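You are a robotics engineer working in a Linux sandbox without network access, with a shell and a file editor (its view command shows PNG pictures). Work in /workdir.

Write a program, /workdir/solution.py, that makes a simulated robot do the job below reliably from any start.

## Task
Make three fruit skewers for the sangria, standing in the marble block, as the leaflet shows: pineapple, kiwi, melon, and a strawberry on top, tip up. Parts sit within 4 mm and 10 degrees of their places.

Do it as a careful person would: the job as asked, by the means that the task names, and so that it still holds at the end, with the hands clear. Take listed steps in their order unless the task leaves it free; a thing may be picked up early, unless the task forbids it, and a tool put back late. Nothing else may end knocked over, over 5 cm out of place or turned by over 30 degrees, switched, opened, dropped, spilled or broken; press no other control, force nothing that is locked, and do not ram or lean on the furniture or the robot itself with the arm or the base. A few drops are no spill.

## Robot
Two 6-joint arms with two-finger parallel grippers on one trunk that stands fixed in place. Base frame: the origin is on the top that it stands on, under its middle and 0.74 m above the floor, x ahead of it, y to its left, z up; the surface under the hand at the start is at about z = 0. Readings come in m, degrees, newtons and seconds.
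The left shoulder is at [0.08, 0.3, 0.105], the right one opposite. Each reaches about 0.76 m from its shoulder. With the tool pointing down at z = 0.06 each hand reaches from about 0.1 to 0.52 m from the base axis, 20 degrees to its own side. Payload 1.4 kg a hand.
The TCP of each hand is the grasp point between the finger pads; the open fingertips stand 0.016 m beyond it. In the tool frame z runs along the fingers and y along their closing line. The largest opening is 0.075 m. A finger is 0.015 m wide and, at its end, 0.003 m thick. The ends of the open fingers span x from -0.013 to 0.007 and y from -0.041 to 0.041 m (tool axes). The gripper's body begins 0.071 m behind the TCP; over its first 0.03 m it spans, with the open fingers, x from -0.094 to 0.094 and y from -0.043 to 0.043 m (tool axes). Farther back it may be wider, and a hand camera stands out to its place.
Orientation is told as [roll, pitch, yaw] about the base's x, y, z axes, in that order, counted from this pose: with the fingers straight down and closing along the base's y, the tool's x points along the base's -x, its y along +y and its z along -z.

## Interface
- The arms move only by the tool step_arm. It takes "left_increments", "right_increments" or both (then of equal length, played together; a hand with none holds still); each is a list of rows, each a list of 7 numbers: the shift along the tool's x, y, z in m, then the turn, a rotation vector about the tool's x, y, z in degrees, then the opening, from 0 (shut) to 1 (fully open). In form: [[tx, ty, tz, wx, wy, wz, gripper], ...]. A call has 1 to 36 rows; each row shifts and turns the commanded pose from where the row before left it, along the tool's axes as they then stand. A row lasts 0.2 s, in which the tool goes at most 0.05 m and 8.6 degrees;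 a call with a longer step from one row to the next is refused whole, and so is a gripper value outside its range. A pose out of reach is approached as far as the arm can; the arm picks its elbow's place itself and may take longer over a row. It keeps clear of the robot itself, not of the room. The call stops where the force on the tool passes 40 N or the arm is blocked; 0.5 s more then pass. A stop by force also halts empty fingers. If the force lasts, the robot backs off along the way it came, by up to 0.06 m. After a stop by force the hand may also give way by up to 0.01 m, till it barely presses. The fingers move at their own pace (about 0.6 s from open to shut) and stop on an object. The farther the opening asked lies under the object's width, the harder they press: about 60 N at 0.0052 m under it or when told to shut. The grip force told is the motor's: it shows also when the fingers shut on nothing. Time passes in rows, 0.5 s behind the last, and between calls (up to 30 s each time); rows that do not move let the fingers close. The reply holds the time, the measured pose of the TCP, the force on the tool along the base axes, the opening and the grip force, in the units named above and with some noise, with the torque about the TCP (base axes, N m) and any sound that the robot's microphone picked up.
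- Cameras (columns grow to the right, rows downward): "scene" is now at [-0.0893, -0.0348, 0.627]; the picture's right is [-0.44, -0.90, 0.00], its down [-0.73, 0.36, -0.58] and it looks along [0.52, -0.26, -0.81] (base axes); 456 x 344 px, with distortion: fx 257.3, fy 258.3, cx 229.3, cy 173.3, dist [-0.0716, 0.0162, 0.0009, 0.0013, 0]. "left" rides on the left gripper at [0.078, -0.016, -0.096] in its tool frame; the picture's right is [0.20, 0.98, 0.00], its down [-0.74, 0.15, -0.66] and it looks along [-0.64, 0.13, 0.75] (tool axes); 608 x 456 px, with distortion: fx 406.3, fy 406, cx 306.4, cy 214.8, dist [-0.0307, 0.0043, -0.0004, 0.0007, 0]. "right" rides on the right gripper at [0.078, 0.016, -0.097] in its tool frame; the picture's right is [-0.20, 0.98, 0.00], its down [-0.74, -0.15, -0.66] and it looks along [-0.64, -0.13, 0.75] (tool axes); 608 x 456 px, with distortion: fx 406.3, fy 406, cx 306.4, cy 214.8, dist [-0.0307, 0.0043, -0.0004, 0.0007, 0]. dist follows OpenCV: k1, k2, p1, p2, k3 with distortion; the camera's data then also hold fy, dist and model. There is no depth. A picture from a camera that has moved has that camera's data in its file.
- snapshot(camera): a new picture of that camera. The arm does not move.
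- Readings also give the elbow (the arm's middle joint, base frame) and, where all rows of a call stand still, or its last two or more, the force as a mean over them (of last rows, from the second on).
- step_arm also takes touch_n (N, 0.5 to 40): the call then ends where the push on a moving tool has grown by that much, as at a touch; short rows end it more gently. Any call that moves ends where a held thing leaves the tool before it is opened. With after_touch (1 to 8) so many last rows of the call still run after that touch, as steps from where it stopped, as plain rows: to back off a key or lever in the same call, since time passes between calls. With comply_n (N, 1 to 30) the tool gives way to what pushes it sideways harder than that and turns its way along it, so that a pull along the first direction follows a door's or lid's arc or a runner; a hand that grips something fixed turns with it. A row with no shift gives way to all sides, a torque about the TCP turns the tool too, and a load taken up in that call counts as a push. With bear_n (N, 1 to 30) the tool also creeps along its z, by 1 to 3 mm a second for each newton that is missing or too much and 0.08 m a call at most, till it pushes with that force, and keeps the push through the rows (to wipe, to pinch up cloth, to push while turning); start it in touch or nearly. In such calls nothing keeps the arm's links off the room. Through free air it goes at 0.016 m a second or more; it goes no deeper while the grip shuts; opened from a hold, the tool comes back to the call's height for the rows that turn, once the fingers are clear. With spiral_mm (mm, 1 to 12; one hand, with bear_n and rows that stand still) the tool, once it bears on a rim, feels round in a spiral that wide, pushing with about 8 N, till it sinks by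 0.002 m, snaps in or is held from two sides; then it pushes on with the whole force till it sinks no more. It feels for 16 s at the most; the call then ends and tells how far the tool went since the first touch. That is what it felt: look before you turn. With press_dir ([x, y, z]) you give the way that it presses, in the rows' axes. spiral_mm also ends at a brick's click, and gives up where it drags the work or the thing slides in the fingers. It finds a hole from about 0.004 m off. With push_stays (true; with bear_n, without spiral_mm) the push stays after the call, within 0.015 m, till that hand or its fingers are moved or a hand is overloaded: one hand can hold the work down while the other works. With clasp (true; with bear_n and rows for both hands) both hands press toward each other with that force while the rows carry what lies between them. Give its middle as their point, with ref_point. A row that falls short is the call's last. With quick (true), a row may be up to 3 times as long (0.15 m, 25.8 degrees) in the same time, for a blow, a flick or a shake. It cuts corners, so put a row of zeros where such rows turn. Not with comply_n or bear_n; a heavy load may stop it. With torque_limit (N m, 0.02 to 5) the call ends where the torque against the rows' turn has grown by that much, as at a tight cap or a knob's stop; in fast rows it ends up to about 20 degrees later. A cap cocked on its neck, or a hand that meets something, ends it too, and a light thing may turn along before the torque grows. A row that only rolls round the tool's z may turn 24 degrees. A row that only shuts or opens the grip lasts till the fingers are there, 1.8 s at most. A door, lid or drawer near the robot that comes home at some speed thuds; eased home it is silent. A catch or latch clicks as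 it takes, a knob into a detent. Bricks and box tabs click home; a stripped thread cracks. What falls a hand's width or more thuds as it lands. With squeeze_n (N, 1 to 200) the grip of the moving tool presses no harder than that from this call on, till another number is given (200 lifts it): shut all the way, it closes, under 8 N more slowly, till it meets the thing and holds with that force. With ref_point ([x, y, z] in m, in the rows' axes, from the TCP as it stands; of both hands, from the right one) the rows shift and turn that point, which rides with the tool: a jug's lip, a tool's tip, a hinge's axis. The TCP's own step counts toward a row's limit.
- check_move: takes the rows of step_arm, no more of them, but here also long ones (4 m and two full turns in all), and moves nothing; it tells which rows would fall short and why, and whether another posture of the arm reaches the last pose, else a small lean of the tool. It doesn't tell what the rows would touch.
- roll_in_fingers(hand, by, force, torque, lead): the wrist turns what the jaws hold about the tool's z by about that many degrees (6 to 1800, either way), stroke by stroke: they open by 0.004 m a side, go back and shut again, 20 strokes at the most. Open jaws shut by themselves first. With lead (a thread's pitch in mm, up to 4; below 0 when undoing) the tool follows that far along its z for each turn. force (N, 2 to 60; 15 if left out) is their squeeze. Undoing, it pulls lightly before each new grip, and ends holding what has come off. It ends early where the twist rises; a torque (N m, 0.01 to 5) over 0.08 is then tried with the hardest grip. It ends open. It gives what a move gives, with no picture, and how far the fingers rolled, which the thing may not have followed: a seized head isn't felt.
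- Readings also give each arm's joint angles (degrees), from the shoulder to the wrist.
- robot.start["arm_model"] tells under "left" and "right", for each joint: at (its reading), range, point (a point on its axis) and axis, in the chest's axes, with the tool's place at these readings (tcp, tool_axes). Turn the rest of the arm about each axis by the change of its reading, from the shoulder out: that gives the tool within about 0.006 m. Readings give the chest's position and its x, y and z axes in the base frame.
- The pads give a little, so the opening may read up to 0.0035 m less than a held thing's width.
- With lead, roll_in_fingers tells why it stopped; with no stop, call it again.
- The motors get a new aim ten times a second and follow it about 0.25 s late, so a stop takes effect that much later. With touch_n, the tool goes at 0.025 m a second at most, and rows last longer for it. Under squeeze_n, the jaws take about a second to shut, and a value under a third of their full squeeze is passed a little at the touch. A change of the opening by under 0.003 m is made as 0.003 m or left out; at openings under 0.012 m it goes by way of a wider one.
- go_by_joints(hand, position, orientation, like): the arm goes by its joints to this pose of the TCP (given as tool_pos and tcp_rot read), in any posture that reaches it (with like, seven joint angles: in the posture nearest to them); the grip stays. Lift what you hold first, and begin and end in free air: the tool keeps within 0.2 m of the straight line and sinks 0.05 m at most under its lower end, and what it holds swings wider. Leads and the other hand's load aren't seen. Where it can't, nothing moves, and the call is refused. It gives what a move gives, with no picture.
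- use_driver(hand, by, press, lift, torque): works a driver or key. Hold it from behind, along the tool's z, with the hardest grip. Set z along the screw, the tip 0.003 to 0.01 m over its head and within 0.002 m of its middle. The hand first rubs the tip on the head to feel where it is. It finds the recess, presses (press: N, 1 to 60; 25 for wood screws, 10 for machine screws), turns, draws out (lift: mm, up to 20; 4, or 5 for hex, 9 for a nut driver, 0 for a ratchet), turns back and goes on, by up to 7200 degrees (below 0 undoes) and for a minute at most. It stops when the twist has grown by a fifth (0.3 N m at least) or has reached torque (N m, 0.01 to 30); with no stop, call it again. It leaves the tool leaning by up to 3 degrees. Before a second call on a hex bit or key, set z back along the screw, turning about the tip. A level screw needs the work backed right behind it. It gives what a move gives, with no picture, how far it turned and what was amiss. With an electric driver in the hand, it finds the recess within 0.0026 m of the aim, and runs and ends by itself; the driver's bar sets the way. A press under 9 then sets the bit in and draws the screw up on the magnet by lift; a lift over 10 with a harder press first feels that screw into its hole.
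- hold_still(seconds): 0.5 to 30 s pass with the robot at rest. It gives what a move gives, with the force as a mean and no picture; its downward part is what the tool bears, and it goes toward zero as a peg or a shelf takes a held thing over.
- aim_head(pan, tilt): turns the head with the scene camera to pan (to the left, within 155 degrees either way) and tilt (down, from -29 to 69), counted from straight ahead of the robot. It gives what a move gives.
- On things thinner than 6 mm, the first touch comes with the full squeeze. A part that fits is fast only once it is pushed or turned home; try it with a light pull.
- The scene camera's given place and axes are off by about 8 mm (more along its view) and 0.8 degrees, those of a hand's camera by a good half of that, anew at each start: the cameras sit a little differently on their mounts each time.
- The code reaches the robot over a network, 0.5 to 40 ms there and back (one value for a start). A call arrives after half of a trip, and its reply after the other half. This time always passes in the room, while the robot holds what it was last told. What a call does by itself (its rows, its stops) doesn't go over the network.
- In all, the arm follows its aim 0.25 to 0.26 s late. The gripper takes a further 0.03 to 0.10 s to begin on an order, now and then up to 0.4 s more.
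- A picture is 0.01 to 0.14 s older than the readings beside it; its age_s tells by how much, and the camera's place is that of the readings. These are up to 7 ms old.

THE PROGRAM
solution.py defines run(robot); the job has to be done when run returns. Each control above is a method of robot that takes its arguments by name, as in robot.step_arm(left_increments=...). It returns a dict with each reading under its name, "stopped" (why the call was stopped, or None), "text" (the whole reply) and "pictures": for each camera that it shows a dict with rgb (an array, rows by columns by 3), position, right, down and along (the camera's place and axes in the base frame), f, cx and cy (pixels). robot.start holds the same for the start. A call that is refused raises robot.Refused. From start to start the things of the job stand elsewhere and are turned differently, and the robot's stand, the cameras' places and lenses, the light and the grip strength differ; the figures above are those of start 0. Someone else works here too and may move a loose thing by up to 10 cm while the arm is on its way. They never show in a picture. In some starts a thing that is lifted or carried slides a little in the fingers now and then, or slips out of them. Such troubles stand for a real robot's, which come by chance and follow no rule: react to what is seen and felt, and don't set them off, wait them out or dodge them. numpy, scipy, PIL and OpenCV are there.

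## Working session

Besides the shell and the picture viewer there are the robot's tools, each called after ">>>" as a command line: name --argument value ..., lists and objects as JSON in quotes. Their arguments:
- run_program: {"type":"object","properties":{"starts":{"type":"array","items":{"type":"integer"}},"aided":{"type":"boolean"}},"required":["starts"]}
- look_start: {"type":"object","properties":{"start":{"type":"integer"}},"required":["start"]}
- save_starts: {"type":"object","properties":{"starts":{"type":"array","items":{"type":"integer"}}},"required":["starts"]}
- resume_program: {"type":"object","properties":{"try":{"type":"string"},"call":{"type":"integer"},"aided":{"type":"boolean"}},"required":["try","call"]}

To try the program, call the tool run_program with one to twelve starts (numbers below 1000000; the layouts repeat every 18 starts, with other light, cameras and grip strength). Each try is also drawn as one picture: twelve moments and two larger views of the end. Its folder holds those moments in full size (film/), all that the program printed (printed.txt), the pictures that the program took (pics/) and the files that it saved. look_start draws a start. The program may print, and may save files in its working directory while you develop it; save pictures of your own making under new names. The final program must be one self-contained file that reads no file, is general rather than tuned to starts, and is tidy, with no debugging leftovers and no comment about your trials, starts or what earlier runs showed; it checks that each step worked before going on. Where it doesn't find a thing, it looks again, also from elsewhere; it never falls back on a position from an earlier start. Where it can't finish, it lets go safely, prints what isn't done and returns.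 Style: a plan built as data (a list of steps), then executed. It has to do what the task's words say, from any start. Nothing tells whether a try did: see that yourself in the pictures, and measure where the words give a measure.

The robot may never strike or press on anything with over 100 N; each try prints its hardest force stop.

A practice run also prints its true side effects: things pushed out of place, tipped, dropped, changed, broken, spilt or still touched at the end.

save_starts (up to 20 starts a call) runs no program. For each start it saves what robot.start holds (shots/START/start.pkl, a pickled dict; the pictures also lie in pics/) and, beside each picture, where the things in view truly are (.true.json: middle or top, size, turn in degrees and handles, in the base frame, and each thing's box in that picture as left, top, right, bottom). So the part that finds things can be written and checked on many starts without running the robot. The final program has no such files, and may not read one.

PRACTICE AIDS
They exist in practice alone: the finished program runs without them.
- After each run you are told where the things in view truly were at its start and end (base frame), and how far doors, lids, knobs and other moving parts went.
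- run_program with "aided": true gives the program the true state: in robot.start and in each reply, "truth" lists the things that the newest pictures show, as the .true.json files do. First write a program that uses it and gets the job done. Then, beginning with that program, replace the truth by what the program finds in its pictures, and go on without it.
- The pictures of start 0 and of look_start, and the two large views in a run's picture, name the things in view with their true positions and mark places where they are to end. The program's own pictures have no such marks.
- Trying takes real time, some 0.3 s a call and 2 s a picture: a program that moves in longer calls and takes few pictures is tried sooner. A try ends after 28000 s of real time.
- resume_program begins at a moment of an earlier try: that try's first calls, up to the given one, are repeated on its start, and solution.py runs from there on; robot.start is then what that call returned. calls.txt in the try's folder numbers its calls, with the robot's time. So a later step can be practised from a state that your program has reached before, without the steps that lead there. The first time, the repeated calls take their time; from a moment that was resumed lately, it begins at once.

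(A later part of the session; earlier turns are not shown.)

View /workdir/v/a.png

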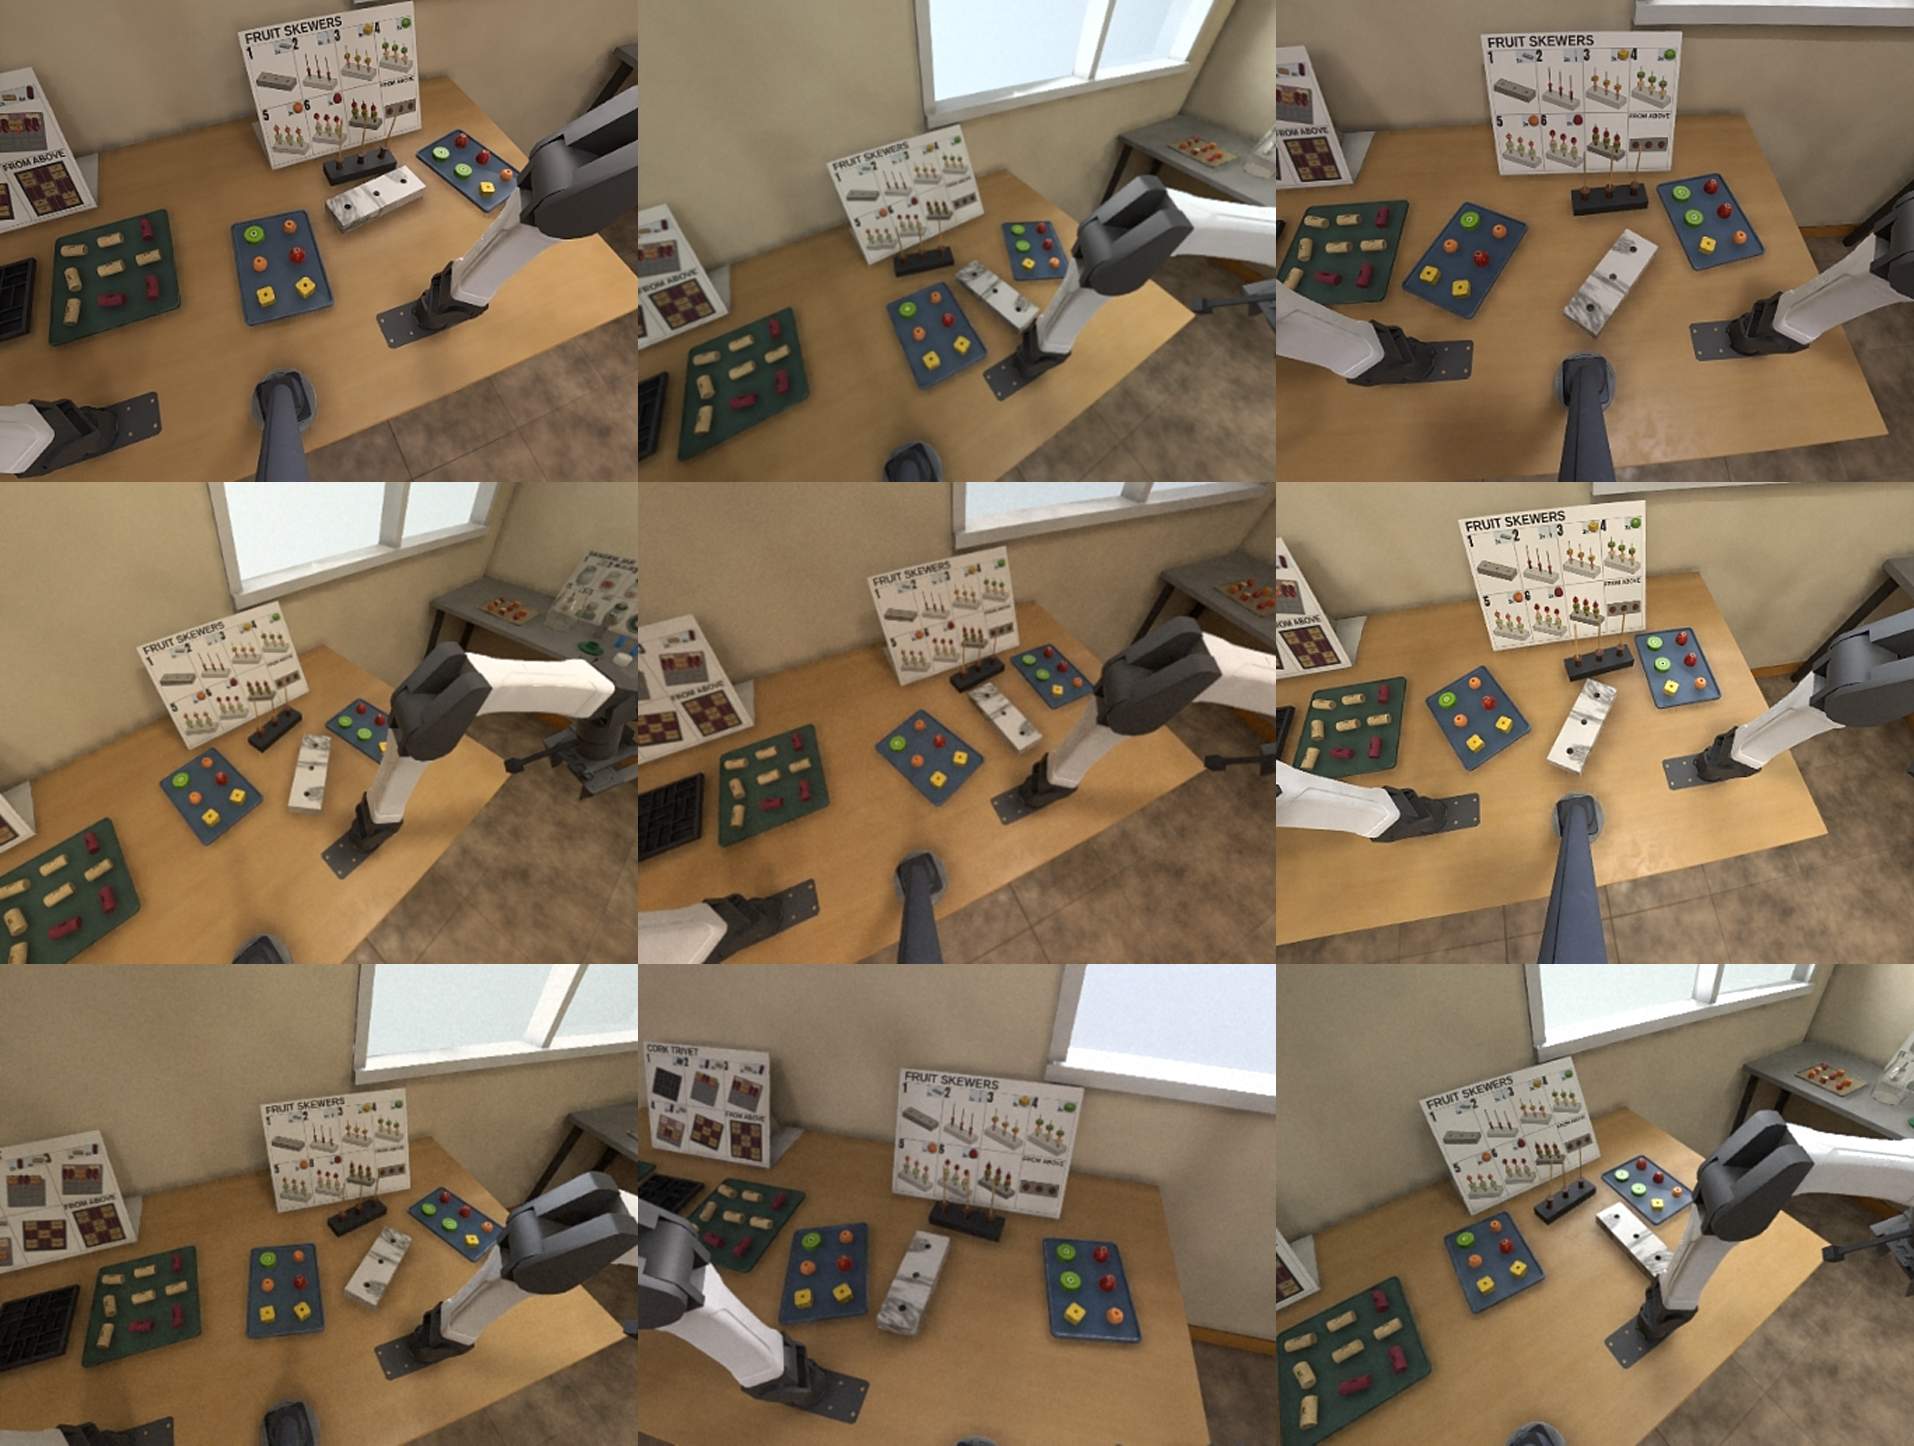

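```bash
cd /workdir; ls dev dev/src; cat dev/src/00_head.py dev/src/10_belief.py dev/src/20_shapes.py
```

```text
dev:
base.py
blockfits.pkl
cam.py
e1.py
e2.py
e3.py
e4.py
e5.py
e6.py
fingers.pkl
kin.py
lib.py
shapefit.py
sheet.py
src
t1.py
t10.py
t11.py
t12.py
t2.py
t3.py
t4.py
t5.py
t6.py
t7.py
t8.py
t9.py
tail0.py
u1.py
u2.py
u3.py
u4.py
u5.py
u6.py

dev/src:
00_head.py
10_belief.py
20_shapes.py
30_vision.py
35_topview.py
40_arm.py
"""Three fruit skewers, standing in the marble block.

The arms are soft and their readings are a few degrees off, so everything rests on the cameras:
  Belief   one Kalman filter over the arms' errors, the cameras' mounts and the poses of all things
  Picture  finds the outline of a known shape and hands what it measured to the belief
  Arm      kinematics, and moves that allow for the joints' friction
  Space    clearances and collision-free routes
  Job      the plan (a list of steps) and the skills that carry each step out and check it
Lengths are in metres and angles in radians, unless MM or DEG says otherwise.
"""
from collections import namedtuple
from functools import lru_cache
from itertools import product

import cv2
import numpy as np
from scipy.spatial import ConvexHull
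from scipy.spatial.transform import Rotation

MM, DEG = 1e-3, np.pi / 180
UP = np.array([0.0, 0.0, 1.0])
norm = np.linalg.norm


class Trouble(Exception):
    """A step did not work; it may be tried again from the state that is left."""


# ---------------------------------------------------------------- geometry

def rigid(matrix, shift):
    """Pose(s) from rotation matrices and positions."""
    shift = np.asarray(shift, float)
    out = np.zeros(np.broadcast_shapes(matrix.shape[:-2], shift.shape[:-1]) + (4, 4))
    out[..., :3, :3], out[..., :3, 3], out[..., 3, 3] = matrix, shift, 1
    return out


def pose(shift=(0, 0, 0), turn=(0, 0, 0)):
    """Pose(s) from positions and rotation vectors."""
    return rigid(Rotation.from_rotvec(turn).as_matrix(), shift)


def inverse(T):
    back = np.swapaxes(T[..., :3, :3], -1, -2)
    return rigid(back, -(back @ T[..., :3, 3:])[..., 0])


def carry(T, points):
    """Points of a frame, seen from outside it."""
    return np.asarray(points, float) @ np.swapaxes(T[..., :3, :3], -1, -2) + (
        T[..., None, :3, 3] if T.ndim > 2 else T[:3, 3])


def change(A, B):
    """Shift and rotation vector that lead from A to B, in A's axes."""
    step = inverse(A) @ B
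    return np.concatenate([step[..., :3, 3], Rotation.from_matrix(step[..., :3, :3]).as_rotvec()], -1)


def adjoint(T):
    """Turns a small (shift, turn) in T's axes into one in the outer axes."""
    R = T[:3, :3]
    return np.block([[R, np.cross(T[:3, 3], R.T).T], [np.zeros((3, 3)), R]])


def square_up(columns):
    left, _, right = np.linalg.svd(np.array(columns, float).T)
    return left @ right


def pointing(yaw, tilt):
    """Tool axes with the fingers leaning from straight down toward the heading yaw."""
    angles = np.stack(np.broadcast_arrays(yaw, -np.asarray(tilt)), -1)
    return Rotation.from_euler('ZY', angles).as_matrix() @ np.diag([-1.0, 1.0, -1.0])


def heading(vector):
    return np.arctan2(vector[..., 1], vector[..., 0])


def wrap(angle, period=2 * np.pi):
    return (angle + period / 2) % period - period / 2


def lean(T):
    return np.arccos(np.clip(T[2, 2], -1, 1))


def spread(x, y, z, roll, pitch, yaw):
    """Standard deviations given in mm and degrees."""
    return np.array([x * MM, y * MM, z * MM, roll * DEG, pitch * DEG, yaw * DEG])


# ---------------------------------------------------------------- belief

class Belief:
    """Joint covariance of all members; each member keeps its own mean and owns six numbers."""

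    def __init__(self):
        self.members, self.cov = [], np.zeros((0, 0))

    def admit(self, member):
        self.members.append(member)
        self.cov = np.pad(self.cov, (0, 6))
        return slice(len(self.cov) - 6, len(self.cov))

    def update(self, jacobian, information, error):
        """Take in that jacobian @ state was measured as error, with the given information matrix."""
        across = self.cov @ jacobian.T
        gain = across @ np.linalg.solve(np.eye(len(error)) + information @ jacobian @ across, information)
        self.cov -= gain @ across.T
        self.cov = (self.cov + self.cov.T) / 2
        step = gain @ error
        for member in self.members:
            member.correct(step[member.slot])


class Unknown:
    """Six uncertain numbers."""

    def __init__(self, belief, value, sigma):
        self.belief, self.slot, self.value = belief, belief.admit(self), value
        self.forget(sigma)

    def forget(self, sigma=None):
        """Keep the mean, but be no surer of it than sigma (or than when it was last set)."""
        self.sigma = self.sigma if sigma is None else sigma
        self.belief.cov[self.slot] = self.belief.cov[:, self.slot] = 0
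        self.loosen(self.sigma)

    def loosen(self, sigma):
        self.belief.cov[self.slot, self.slot] += np.diag(sigma ** 2)

    def correct(self, step):
        self.value = self.value + step


class Frame(Unknown):
    """An uncertain pose (value) that rides on a parent, or stands in the room."""

    def __init__(self, belief, value, sigma, parent=None):
        super().__init__(belief, value, sigma)
        self.parent = parent

    def correct(self, step):
        if step.any():
            self.value = self.value @ pose(step[:3], step[3:])

    @property
    def pose(self):
        return self.parent.pose @ self.value if self.parent else self.value

    def twists(self):
        """How the pose moves in the room for each number of the belief."""
        out = self.parent.twists() if self.parent else np.zeros((6, len(self.belief.cov)))
        out[:, self.slot] += adjoint(self.pose)
        return out

    def seen_from(self, other):
        """Jacobian of the pose relative to another frame, in this frame's axes."""
        return adjoint(inverse(self.pose)) @ (self.twists() - other.twists())

    def put(self, value, sigma, parent=None):
        self.value, self.parent = value, parent
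        self.forget(sigma)

    def hang(self, parent):
        """Ride on another parent from now on, and keep all that is known."""
        place, twists = self.pose, self.twists() - (parent.twists() if parent else 0)
        mapping = np.eye(len(self.belief.cov))
        mapping[self.slot] = adjoint(inverse(place)) @ twists
        self.belief.cov = mapping @ self.belief.cov @ mapping.T
        self.value, self.parent = inverse(parent.pose) @ place if parent else place, parent


# ---------------------------------------------------------------- shapes

class Solid:
    """A convex body."""

    def __init__(self, points):
        self.points = np.asarray(points, float)
        self.planes = np.unique(ConvexHull(self.points).equations.round(5), axis=0)
        self.centre = (self.points.min(0) + self.points.max(0)) / 2
        self.radius = norm(self.points - self.centre, axis=1).max()

    def distance(self, points):
        """Lower bound of the points' distance from the body, negative inside."""
        return (points @ self.planes[:, :3].T + self.planes[:, 3]).max(-1)

    def hides(self, eye, points, margin):
        """Which points lie behind or inside the body, grown by margin."""
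        near = self.planes[:, :3] @ eye + self.planes[:, 3] - margin
        slope = (points - eye) @ self.planes[:, :3].T
        crossing = -near / np.where(slope == 0, 1e-12, slope)
        enter = np.where(slope < 0, crossing, 0).max(1)
        return enter < np.where(slope >= 0, crossing, 1).min(1).clip(max=1)


def lathe(profile, at=(0, 0), flat=0, sides=48):
    """Points of rings (height, radius in mm) round a vertical axis; flat makes them rounded squares."""
    angle = (np.arange(sides) + 0.5) * 2 * np.pi / sides
    ring = np.stack([np.cos(angle), np.sin(angle)], 1)
    return np.vstack([np.c_[at + radius * ring + flat * np.sign(ring), np.full(sides, height)]
                      for height, radius in profile]) * MM


def box(xs, ys, zs):
    return np.array(list(product(xs, ys, zs)), float) * MM


# solids hide what lies behind them; drawn are convex point clouds whose outlines show in pictures;
# balls (x, y, z, radius) stand for the shape when routes are planned.
Shape = namedtuple('Shape', 'name solids drawn balls height width round')


def fruit_shape(name, profile, flat=0):
    height, width = profile[-1][0], 2 * (flat + max(radius for _, radius in profile))
    bores = [lathe([(level, BORE / 2)]) for level in (0, height)]
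    balls = [[*point, 9 * MM] for point in lathe([(height / 2, width / 2 - 7)], sides=8)]
    balls += [[0, 0, (height - 9) * MM, 10 * MM]]
    return Shape(name, [Solid(lathe(profile, flat=flat, sides=12))], [lathe(profile, flat=flat)] + bores,
                 np.array(balls), height * MM, width * MM, not flat)


def stand_shape(name, length, width, height, holes, bore):
    xs, ys = (-length / 2, length / 2), (-width / 2, width / 2)
    drawn = [box(xs, ys, [height])] + [lathe([(height, bore / 2)], at=(x, 0)) for x in holes]
    grid = box(np.linspace(10 - length / 2, length / 2 - 10, 11),
               np.linspace(10 - width / 2, width / 2 - 10, round(width / 19)), [height - 14])
    return Shape(name, [Solid(box(xs, ys, (0, height)))], drawn, np.c_[grid, np.full(len(grid), 16 * MM)],
                 height * MM, width * MM, False)


def skewer_shape():
    parts = [[(0, 5.2), (3, 6.8), (46, 6.8)], [(45.1, 10.9), (48.1, 10.9)], [(48, 1.93), (152, 1.93), (160, 0.8)]]
    balls = [[0, 0, z, 2.5] for z in range(53, 159, 7)] + [[0, 0, 44, 11.5], [0, 0, 28, 8], [0, 0, 10, 8]]
    return Shape('skewer', [Solid(lathe(part, sides=12)) for part in parts], [lathe(part) for part in parts],
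                 np.array(balls) * MM, 160 * MM, 3.6 * MM, True)


@lru_cache(maxsize=256)
def hand_shape(opening):
    """Fingers (opening in mm) and palm, in the tool's axes; the fingertips are drawn."""
    levels = [(15.1, -6.2, 0, 2.9), (-10.4, -27.8, 0.6, 7.2), (-55, -68, 3.7, 26), (-71, -94, 4, 29)]
    tips, solids = [], [box((-94, 12), (-50, 50), (-71, -101)), box((-6, 10), (-66, 66), (-64, -71))]
    for side in (1, -1):
        cuts = [box((back, 6), side * (opening / 2 + np.array(faces)), [z]) for z, back, *faces in levels]
        solids += [np.vstack(cuts[:2]), np.vstack(cuts[1:])]
        tips.append(np.vstack([*cuts[:2], (cuts[1] + cuts[2]).mean(0) / 2]))
    return Shape('hand', [Solid(points) for points in solids], tips, None, 0, 0, False)


BORE = 7.2
HOLES, SLOTS = (-75, 0, 75), (-55, 0, 55)
BLOCK = stand_shape('block', 220.3, 76.2, 32, HOLES, 14.8)
HOLDER = stand_shape('holder', 169.3, 55.4, 26.1, SLOTS, 17.1)
SKEWER = skewer_shape()
PINEAPPLE = fruit_shape('pineapple', [(0, 4.7), (0.8, 5.5), (18.1, 5.5), (18.9, 4.7)], flat=8.95)
KIWI = fruit_shape('kiwi', [(0, 19.1), (0.65, 19.7), (15.35, 19.7), (16, 19.1)])
MELON = fruit_shape('melon', [(0, 9.3), (5, 13.1), (11.4, 14.4), (17.8, 13.1), (22.8, 9.3)])
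STRAWBERRY = fruit_shape('strawberry', [(0, 11), (4, 14.9), (10, 16.3), (16, 15.2), (22, 13.4), (28, 10.3), (32.2, 6.5)])
FRUITS = (PINEAPPLE, KIWI, MELON, STRAWBERRY)
PLATE_FLOOR, SLOT_FLOOR, HOLE_FLOOR, COLLAR = 5 * MM, 6 * MM, 10 * MM, 48 * MM


class Thing(Frame):
    """A frame with a shape; its origin is the middle of its underside."""

    def __init__(self, belief, shape, value, sigma, parent=None):
        super().__init__(belief, value, sigma, parent)
        self.shape = shape

    def point(self, height):
        return carry(self.pose, height * UP)
```

```bash
cd /workdir; cat dev/src/30_vision.py dev/src/35_topview.py
```

```text
# ---------------------------------------------------------------- vision

# Hue, its tolerance (degrees), and the saturations between which a pixel begins to count.
PAINTS = {'pineapple': (-77, 11, 0.50, 0.9), 'kiwi': (-104, 15, 0.12, 0.4),
          'melon': (-48, 12, 0.58, 0.85), 'strawberry': (-8, 20, 0.25, 0.7)}
GREY, TABLE = np.array([0.03, -0.04]), np.array([0.26, -0.42])

Outline = namedtuple('Outline', 'pixels normals flow whole')
Fit = namedtuple('Fit', 'pose information share edges paint')


def lookup(image, pixels):
    """Bilinear samples of an image at an (m, n, 2) array of pixels."""
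    return cv2.remap(image, pixels.astype(np.float32), None, cv2.INTER_LINEAR)


def blur(image, sigma):
    return cv2.GaussianBlur(image, (0, 0), sigma)


class Picture:
    """One picture, taken by the camera whose frame is eye."""

    def __init__(self, data, eye):
        self.eye, self.dist = eye, np.array(data.get('dist', np.zeros(5)), float)
        self.focal = np.array([data['f'], data.get('fy', data['f'])], float)
        self.middle = np.array([data['cx'], data['cy']], float)
        self.rgb = blur(np.asarray(data['rgb'], np.float32), 0.7)
        self.size = np.array(self.rgb.shape[1::-1])
        self.light = self.rgb.mean(2)
        logs = np.log(self.rgb + 8)
        self.chroma = logs[..., ::2] - logs[..., 1:2] - GREY.astype(np.float32)
        self.colour = (2 * self.rgb - self.light[..., None]) / np.float32(np.sqrt(3))
        dx, dy = (cv2.Sobel(self.colour, cv2.CV_32F, *order, scale=1 / 8) for order in ((1, 0), (0, 1)))
        doubled = np.stack([(dx * dx - dy * dy).sum(2), 2 * (dx * dy).sum(2)], -1)
        self.grain = doubled / (norm(doubled, axis=2) + (0.04 * (self.light + 30)) ** 2)[..., None]
        self.maps = {}

    def paint(self, name):
        """How much each pixel (0 to 1) has the colour of the named shape."""
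        if name not in self.maps:
            self.maps[name] = np.zeros_like(self.light)
            if name in PAINTS:
                hue, width, pale, full = PAINTS[name]
                off = wrap(heading(self.chroma) - hue * DEG) / (width * DEG)
                strength = ((norm(self.chroma, axis=2) - pale) / (full - pale)).clip(0, 1)
                self.maps[name] = (np.exp(-off ** 4 / 4) * strength).astype(np.float32)
        return self.maps[name]

    def project(self, points):
        """Pixels of points given in the camera's axes."""
        flat = points[..., :2] / points[..., 2:].clip(1e-3)
        x, y = flat[..., 0], flat[..., 1]
        k1, k2, p1, p2, k3 = self.dist
        rr = (x * x + y * y).clip(max=3)
        radial = 1 + rr * (k1 + rr * (k2 + rr * k3))
        bent = np.stack([x * radial + 2 * p1 * x * y + p2 * (rr + 2 * x * x),
                         y * radial + 2 * p2 * x * y + p1 * (rr + 2 * y * y)], -1)
        return bent * self.focal + self.middle

    def inside(self, pixels, border=4):
        return ((pixels > border) & (pixels < self.size - 1 - border)).all(-1)

    def outline(self, shape, place, blockers, spacing=3.0):
        """The visible outline of a shape at a place, and how its pixels flow when the shape moves."""
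        view = inverse(self.eye.pose) @ place
        points, tangents = [np.zeros((0, 3))], [np.zeros((0, 3))]
        for cloud in shape.drawn:
            seen = carry(view, cloud)
            if seen[:, 2].min() < 0.02:
                continue
            flat = seen[:, :2] / seen[:, 2:] * self.focal
            a = cv2.convexHull(flat.astype(np.float32), returnPoints=False).ravel()
            b = np.roll(a, -1)
            ends = np.r_[0, np.cumsum(norm(flat[b] - flat[a], axis=1))]
            step = np.clip(spacing, ends[-1] / 300, ends[-1] / 12)
            along = np.arange(step / 2, ends[-1], step)
            k = np.searchsorted(ends, along) - 1
            t, a, b = (along - ends[k]) / np.diff(ends)[k], a[k], b[k]
            t = t * seen[a, 2] / (t * seen[a, 2] + (1 - t) * seen[b, 2])
            tangents.append(cloud[b] - cloud[a])
            points.append(cloud[a] + t[:, None] * tangents[-1])
        points, tangents = np.vstack(points), np.vstack(tangents)
        pixels = self.project(carry(view, points))
        shown, eye = self.inside(pixels), inverse(view)[:3, 3]
        for solid in shape.solids:
            shown[shown] = ~solid.hides(eye, points[shown], -0.3 * MM)
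        for solid, where in blockers:
            relative = inverse(where) @ place
            shown[shown] = ~solid.hides(carry(relative, eye), carry(relative, points[shown]), 0.7 * MM)
        whole, points, pixels = len(points), points[shown], pixels[shown]
        nudged = self.project(carry(view, points[:, None] + 1e-5 * np.eye(3)))
        slide = np.swapaxes(nudged - pixels[:, None], 1, 2) / 1e-5
        along = np.einsum('nij,nj->ni', slide, tangents[shown])
        normals = along[:, ::-1] * (1, -1) / norm(along, axis=1, keepdims=True)
        flow = np.concatenate([slide, np.cross(points[:, None], slide)], 2)
        flow[..., 5] *= not shape.round
        return Outline(pixels, normals, flow, whole)

    def blockers(self, shape, place, things):
        """The solids of other things that may stand between the camera and the shape."""
        eye, hull = self.eye.pose[:3, 3], np.vstack([solid.points for solid in shape.solids])
        middle = (hull.min(0) + hull.max(0)) / 2
        ray, reach = carry(place, middle) - eye, norm(hull - middle, axis=1).max() + 0.02
        found = []
        for thing in things:
            where = thing.pose
            for solid in thing.shape.solids:
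                offset = carry(where, solid.centre) - eye
                nearest = ray * np.clip(offset @ ray / (ray @ ray), 0, 1)
                if norm(offset - nearest) < solid.radius + reach and solid.distance(carry(inverse(where), eye)) > MM:
                    found.append((solid, where))
        return found

    def search(self, shape, outline, cov, random):
        """The likeliest change of pose within cov, by annealing a swarm over edge and colour maps."""
        values, vectors = np.linalg.eigh(cov)
        root = vectors * np.sqrt(values.clip(0))
        pixels, normals, flow = (part[::1 + len(outline.pixels) // 110] for part in outline[:3])
        flow = flow @ root
        across = np.einsum('ni,nij->nj', normals, flow)
        stiffness = across.T @ across / len(across)
        reach = float(np.sqrt(np.trace(stiffness)))
        if reach < 0.8:
            return np.zeros(6)
        doubled = np.stack([normals[:, 0] ** 2 - normals[:, 1] ** 2, 2 * normals[:, 0] * normals[:, 1]], 1)
        swarm = random.normal(0, 1.4, (int(np.clip(150 * reach, 300, 3000)), 6))
        for level in [4] * (reach > 14) + [2] * (reach > 5) + [1, 1, 0.5]:
            if (shape.name, level) not in self.maps:
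                layers = np.dstack([self.grain, self.paint(shape.name)]).astype(np.float32)
                self.maps[shape.name, level] = blur(layers, level)
            layers = self.maps[shape.name, level]
            at = pixels + (swarm @ flow.reshape(-1, 6).T).reshape(len(swarm), -1, 2)
            score = (lookup(layers, at)[..., :2] * doubled).sum(2).mean(1)
            if shape.name in PAINTS:
                score += (lookup(layers, at - 3 * normals) - lookup(layers, at + 3 * normals))[..., 2].mean(1)
            best = swarm[np.argsort(0.004 * (swarm ** 2).sum(1) - score)[:40]]
            stride = np.linalg.cholesky(np.linalg.inv(stiffness / level ** 2 + 3 * np.eye(6)))
            swarm = np.vstack([best, np.repeat(best, 20, 0) + random.normal(size=(800, 6)) @ stride.T])
        return root @ best[0]

    def edges(self, outline, reach):
        """Offset of the nearest clear edge along each normal, and whether there is one."""
        steps = np.arange(-reach - 1, reach + 1.01, 0.5)
        at = outline.pixels[:, None] + steps[:, None] * outline.normals[:, None]
        profile = lookup(self.colour, at)
        slope = norm(profile[:, 2:] - profile[:, :-2], axis=2)
        left, peak, right = slope[:, :-2], slope[:, 1:-1], slope[:, 2:]
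        floor = 0.018 * (lookup(self.light, at)[:, 2:-2] + 30)
        nx, ny = outline.normals.T[..., None]
        grain = lookup(self.grain, at[:, 2:-2])
        square = grain[..., 0] * (nx * nx - ny * ny) + grain[..., 1] * 2 * nx * ny > 0.5 * norm(grain, axis=2)
        worth = np.sqrt(peak) * np.exp(-(steps[2:-2] / reach) ** 2)
        worth *= (peak >= left) & (peak >= right) & (peak > floor) & square
        pick = np.arange(len(worth)), worth.argmax(1)
        bend = np.minimum(left - 2 * peak + right, -1e-6)[pick]
        return steps[2:-2][pick[1]] + 0.25 * ((left - right)[pick] / bend).clip(-1, 1), worth[pick] > 0

    def fit(self, shape, guess, cov, things, random):
        """Where the shape is near the guess, with the information that its edges give; None if it is hidden."""
        blockers = self.blockers(shape, guess, things)
        outline = self.outline(shape, guess, blockers)
        if len(outline.pixels) < 14:
            return None
        moved = self.search(shape, outline, cov, random)
        prior = np.diag([0] * 6 + [1 / 0.35 ** 2, 1 / 0.15 ** 2, 1 / 0.15 ** 2])
        prior[:6, :6] = np.linalg.inv(cov + np.diag(spread(0.02, 0.02, 0.02, 0.02, 0.02, 0.02) ** 2))
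        state = np.r_[moved, 0, 0, 0]
        for reach in (4, 3, 2.5):
            linear = state[:6].copy()
            place = guess @ pose(linear[:3], linear[3:])
            outline = self.outline(shape, place, blockers)
            if len(outline.pixels) < 14:
                return None
            offsets, found = self.edges(outline, reach)
            rows = np.c_[np.einsum('ni,nij->nj', outline.normals, outline.flow), np.ones(len(found)), outline.normals]
            offsets = offsets + rows[:, :6] @ linear
            for tolerance in (reach / 2, 1.0, 0.7, 0.6):
                weight = found / (1 + ((offsets - rows @ state) / tolerance) ** 2) / 0.7 ** 2
                data, pull = rows.T * weight @ rows, rows.T * weight @ offsets
                state = np.linalg.solve(data + prior, pull)
        matched = found & (abs(offsets - rows @ state) < 1)
        unbias = data[:6, 6:] @ np.linalg.inv(data[6:, 6:] + prior[6:, 6:])
        information, pull = data[:6, :6] - unbias @ data[6:, :6], pull[:6] - unbias @ pull[6:]
        error = np.linalg.solve(information + 1e-3 * prior[:6, :6], pull + 1e-3 * prior[:6, :6] @ state[:6])
        core = outline.pixels - 3 * outline.normals
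        paint = lookup(self.paint(shape.name), core[None]).mean() if shape.name in PAINTS else 1.0
        return Fit(guess @ pose(state[:3], state[3:6]), (information, error), matched.mean(), matched.sum(), paint)


class TopView:
    """A picture laid flat on the table, for finding things of unknown place."""

    CELL = 3 * MM

    def __init__(self, picture, height, things):
        self.picture = picture
        x, y = np.meshgrid(np.arange(-0.05, 0.7, self.CELL), np.arange(-0.85, 0.7, self.CELL), indexing='ij')
        self.points = np.stack([x, y, np.full_like(x, height)], -1)
        seen = carry(inverse(picture.eye.pose), self.points)
        self.pixels = picture.project(seen)
        self.valid = picture.inside(self.pixels, 0) & (seen[..., 2] > 0.4 * norm(seen, axis=2))
        for thing in things:
            back = inverse(thing.pose)
            for solid in thing.shape.solids:
                self.valid[self.valid] = ~solid.hides(carry(back, picture.eye.pose[:3, 3]),
                                                      carry(back, self.points[self.valid]), 0)

    def layer(self, image):
        return lookup(image.astype(np.float32), self.pixels) * self.valid

    def peaks(self, score, least, apart):
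        """Cells of the local maxima, best first."""
        size = 2 * int(apart / self.CELL) + 1
        cells = np.argwhere((score >= cv2.dilate(score, np.ones((size, size)))) & (score > least) & self.valid)
        return sorted(map(tuple, cells), key=lambda cell: -score[cell])

    def fruit(self, shape):
        """(score, point) of the blobs that have the fruit's colour and size."""
        paint = self.layer(self.picture.paint(shape.name))
        score = blur(paint, 7 * MM / self.CELL) - 1.3 * blur(paint, 24 * MM / self.CELL)
        return [(score[cell], self.points[cell]) for cell in self.peaks(score, 0.06, 0.025)]

    def stands(self, shape):
        """(score, pose) of the colourless bars that have the block's or the holder's size and shade."""
        picture = self.picture
        wood = self.layer(norm(picture.chroma - (TABLE - GREY), axis=2) < 0.2)
        shade = self.layer(picture.light)
        shade /= np.median(shade[wood > 0.9]) if wood.max() > 0.9 else 128
        grey = ((0.36 - self.layer(norm(picture.chroma, axis=2))) / 0.16).clip(0, 1) * self.valid
        body = grey * ((shade - 0.7) / 0.25 if shape is BLOCK else (1.0 - shade) / 0.3).clip(0, 1)
        half = shape.solids[0].points.max(0)[:2]
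        grid = np.stack(np.meshgrid(*[np.arange(-50, 51) * self.CELL] * 2, indexing='ij'), -1)
        yaws, scores = np.arange(0, 180, 5) * DEG, []
        for yaw in yaws:
            beyond = (abs(grid @ pose(turn=yaw * UP)[:2, :2]) - half).max(2)
            inner, outer = (mask / mask.sum() for mask in (beyond < 0, (beyond > 0.012) & (beyond < 0.032)))
            scores.append(cv2.filter2D(body, -1, inner - 0.7 * outer) + 0.3 * cv2.filter2D(wood, -1, outer - inner))
        best, turn = np.max(scores, 0), yaws[np.argmax(scores, 0)]
        return [(best[cell], pose(self.points[cell] * (1, 1, 0), turn[cell] * UP))
                for cell in self.peaks(best, 0.3, 0.06)]
```

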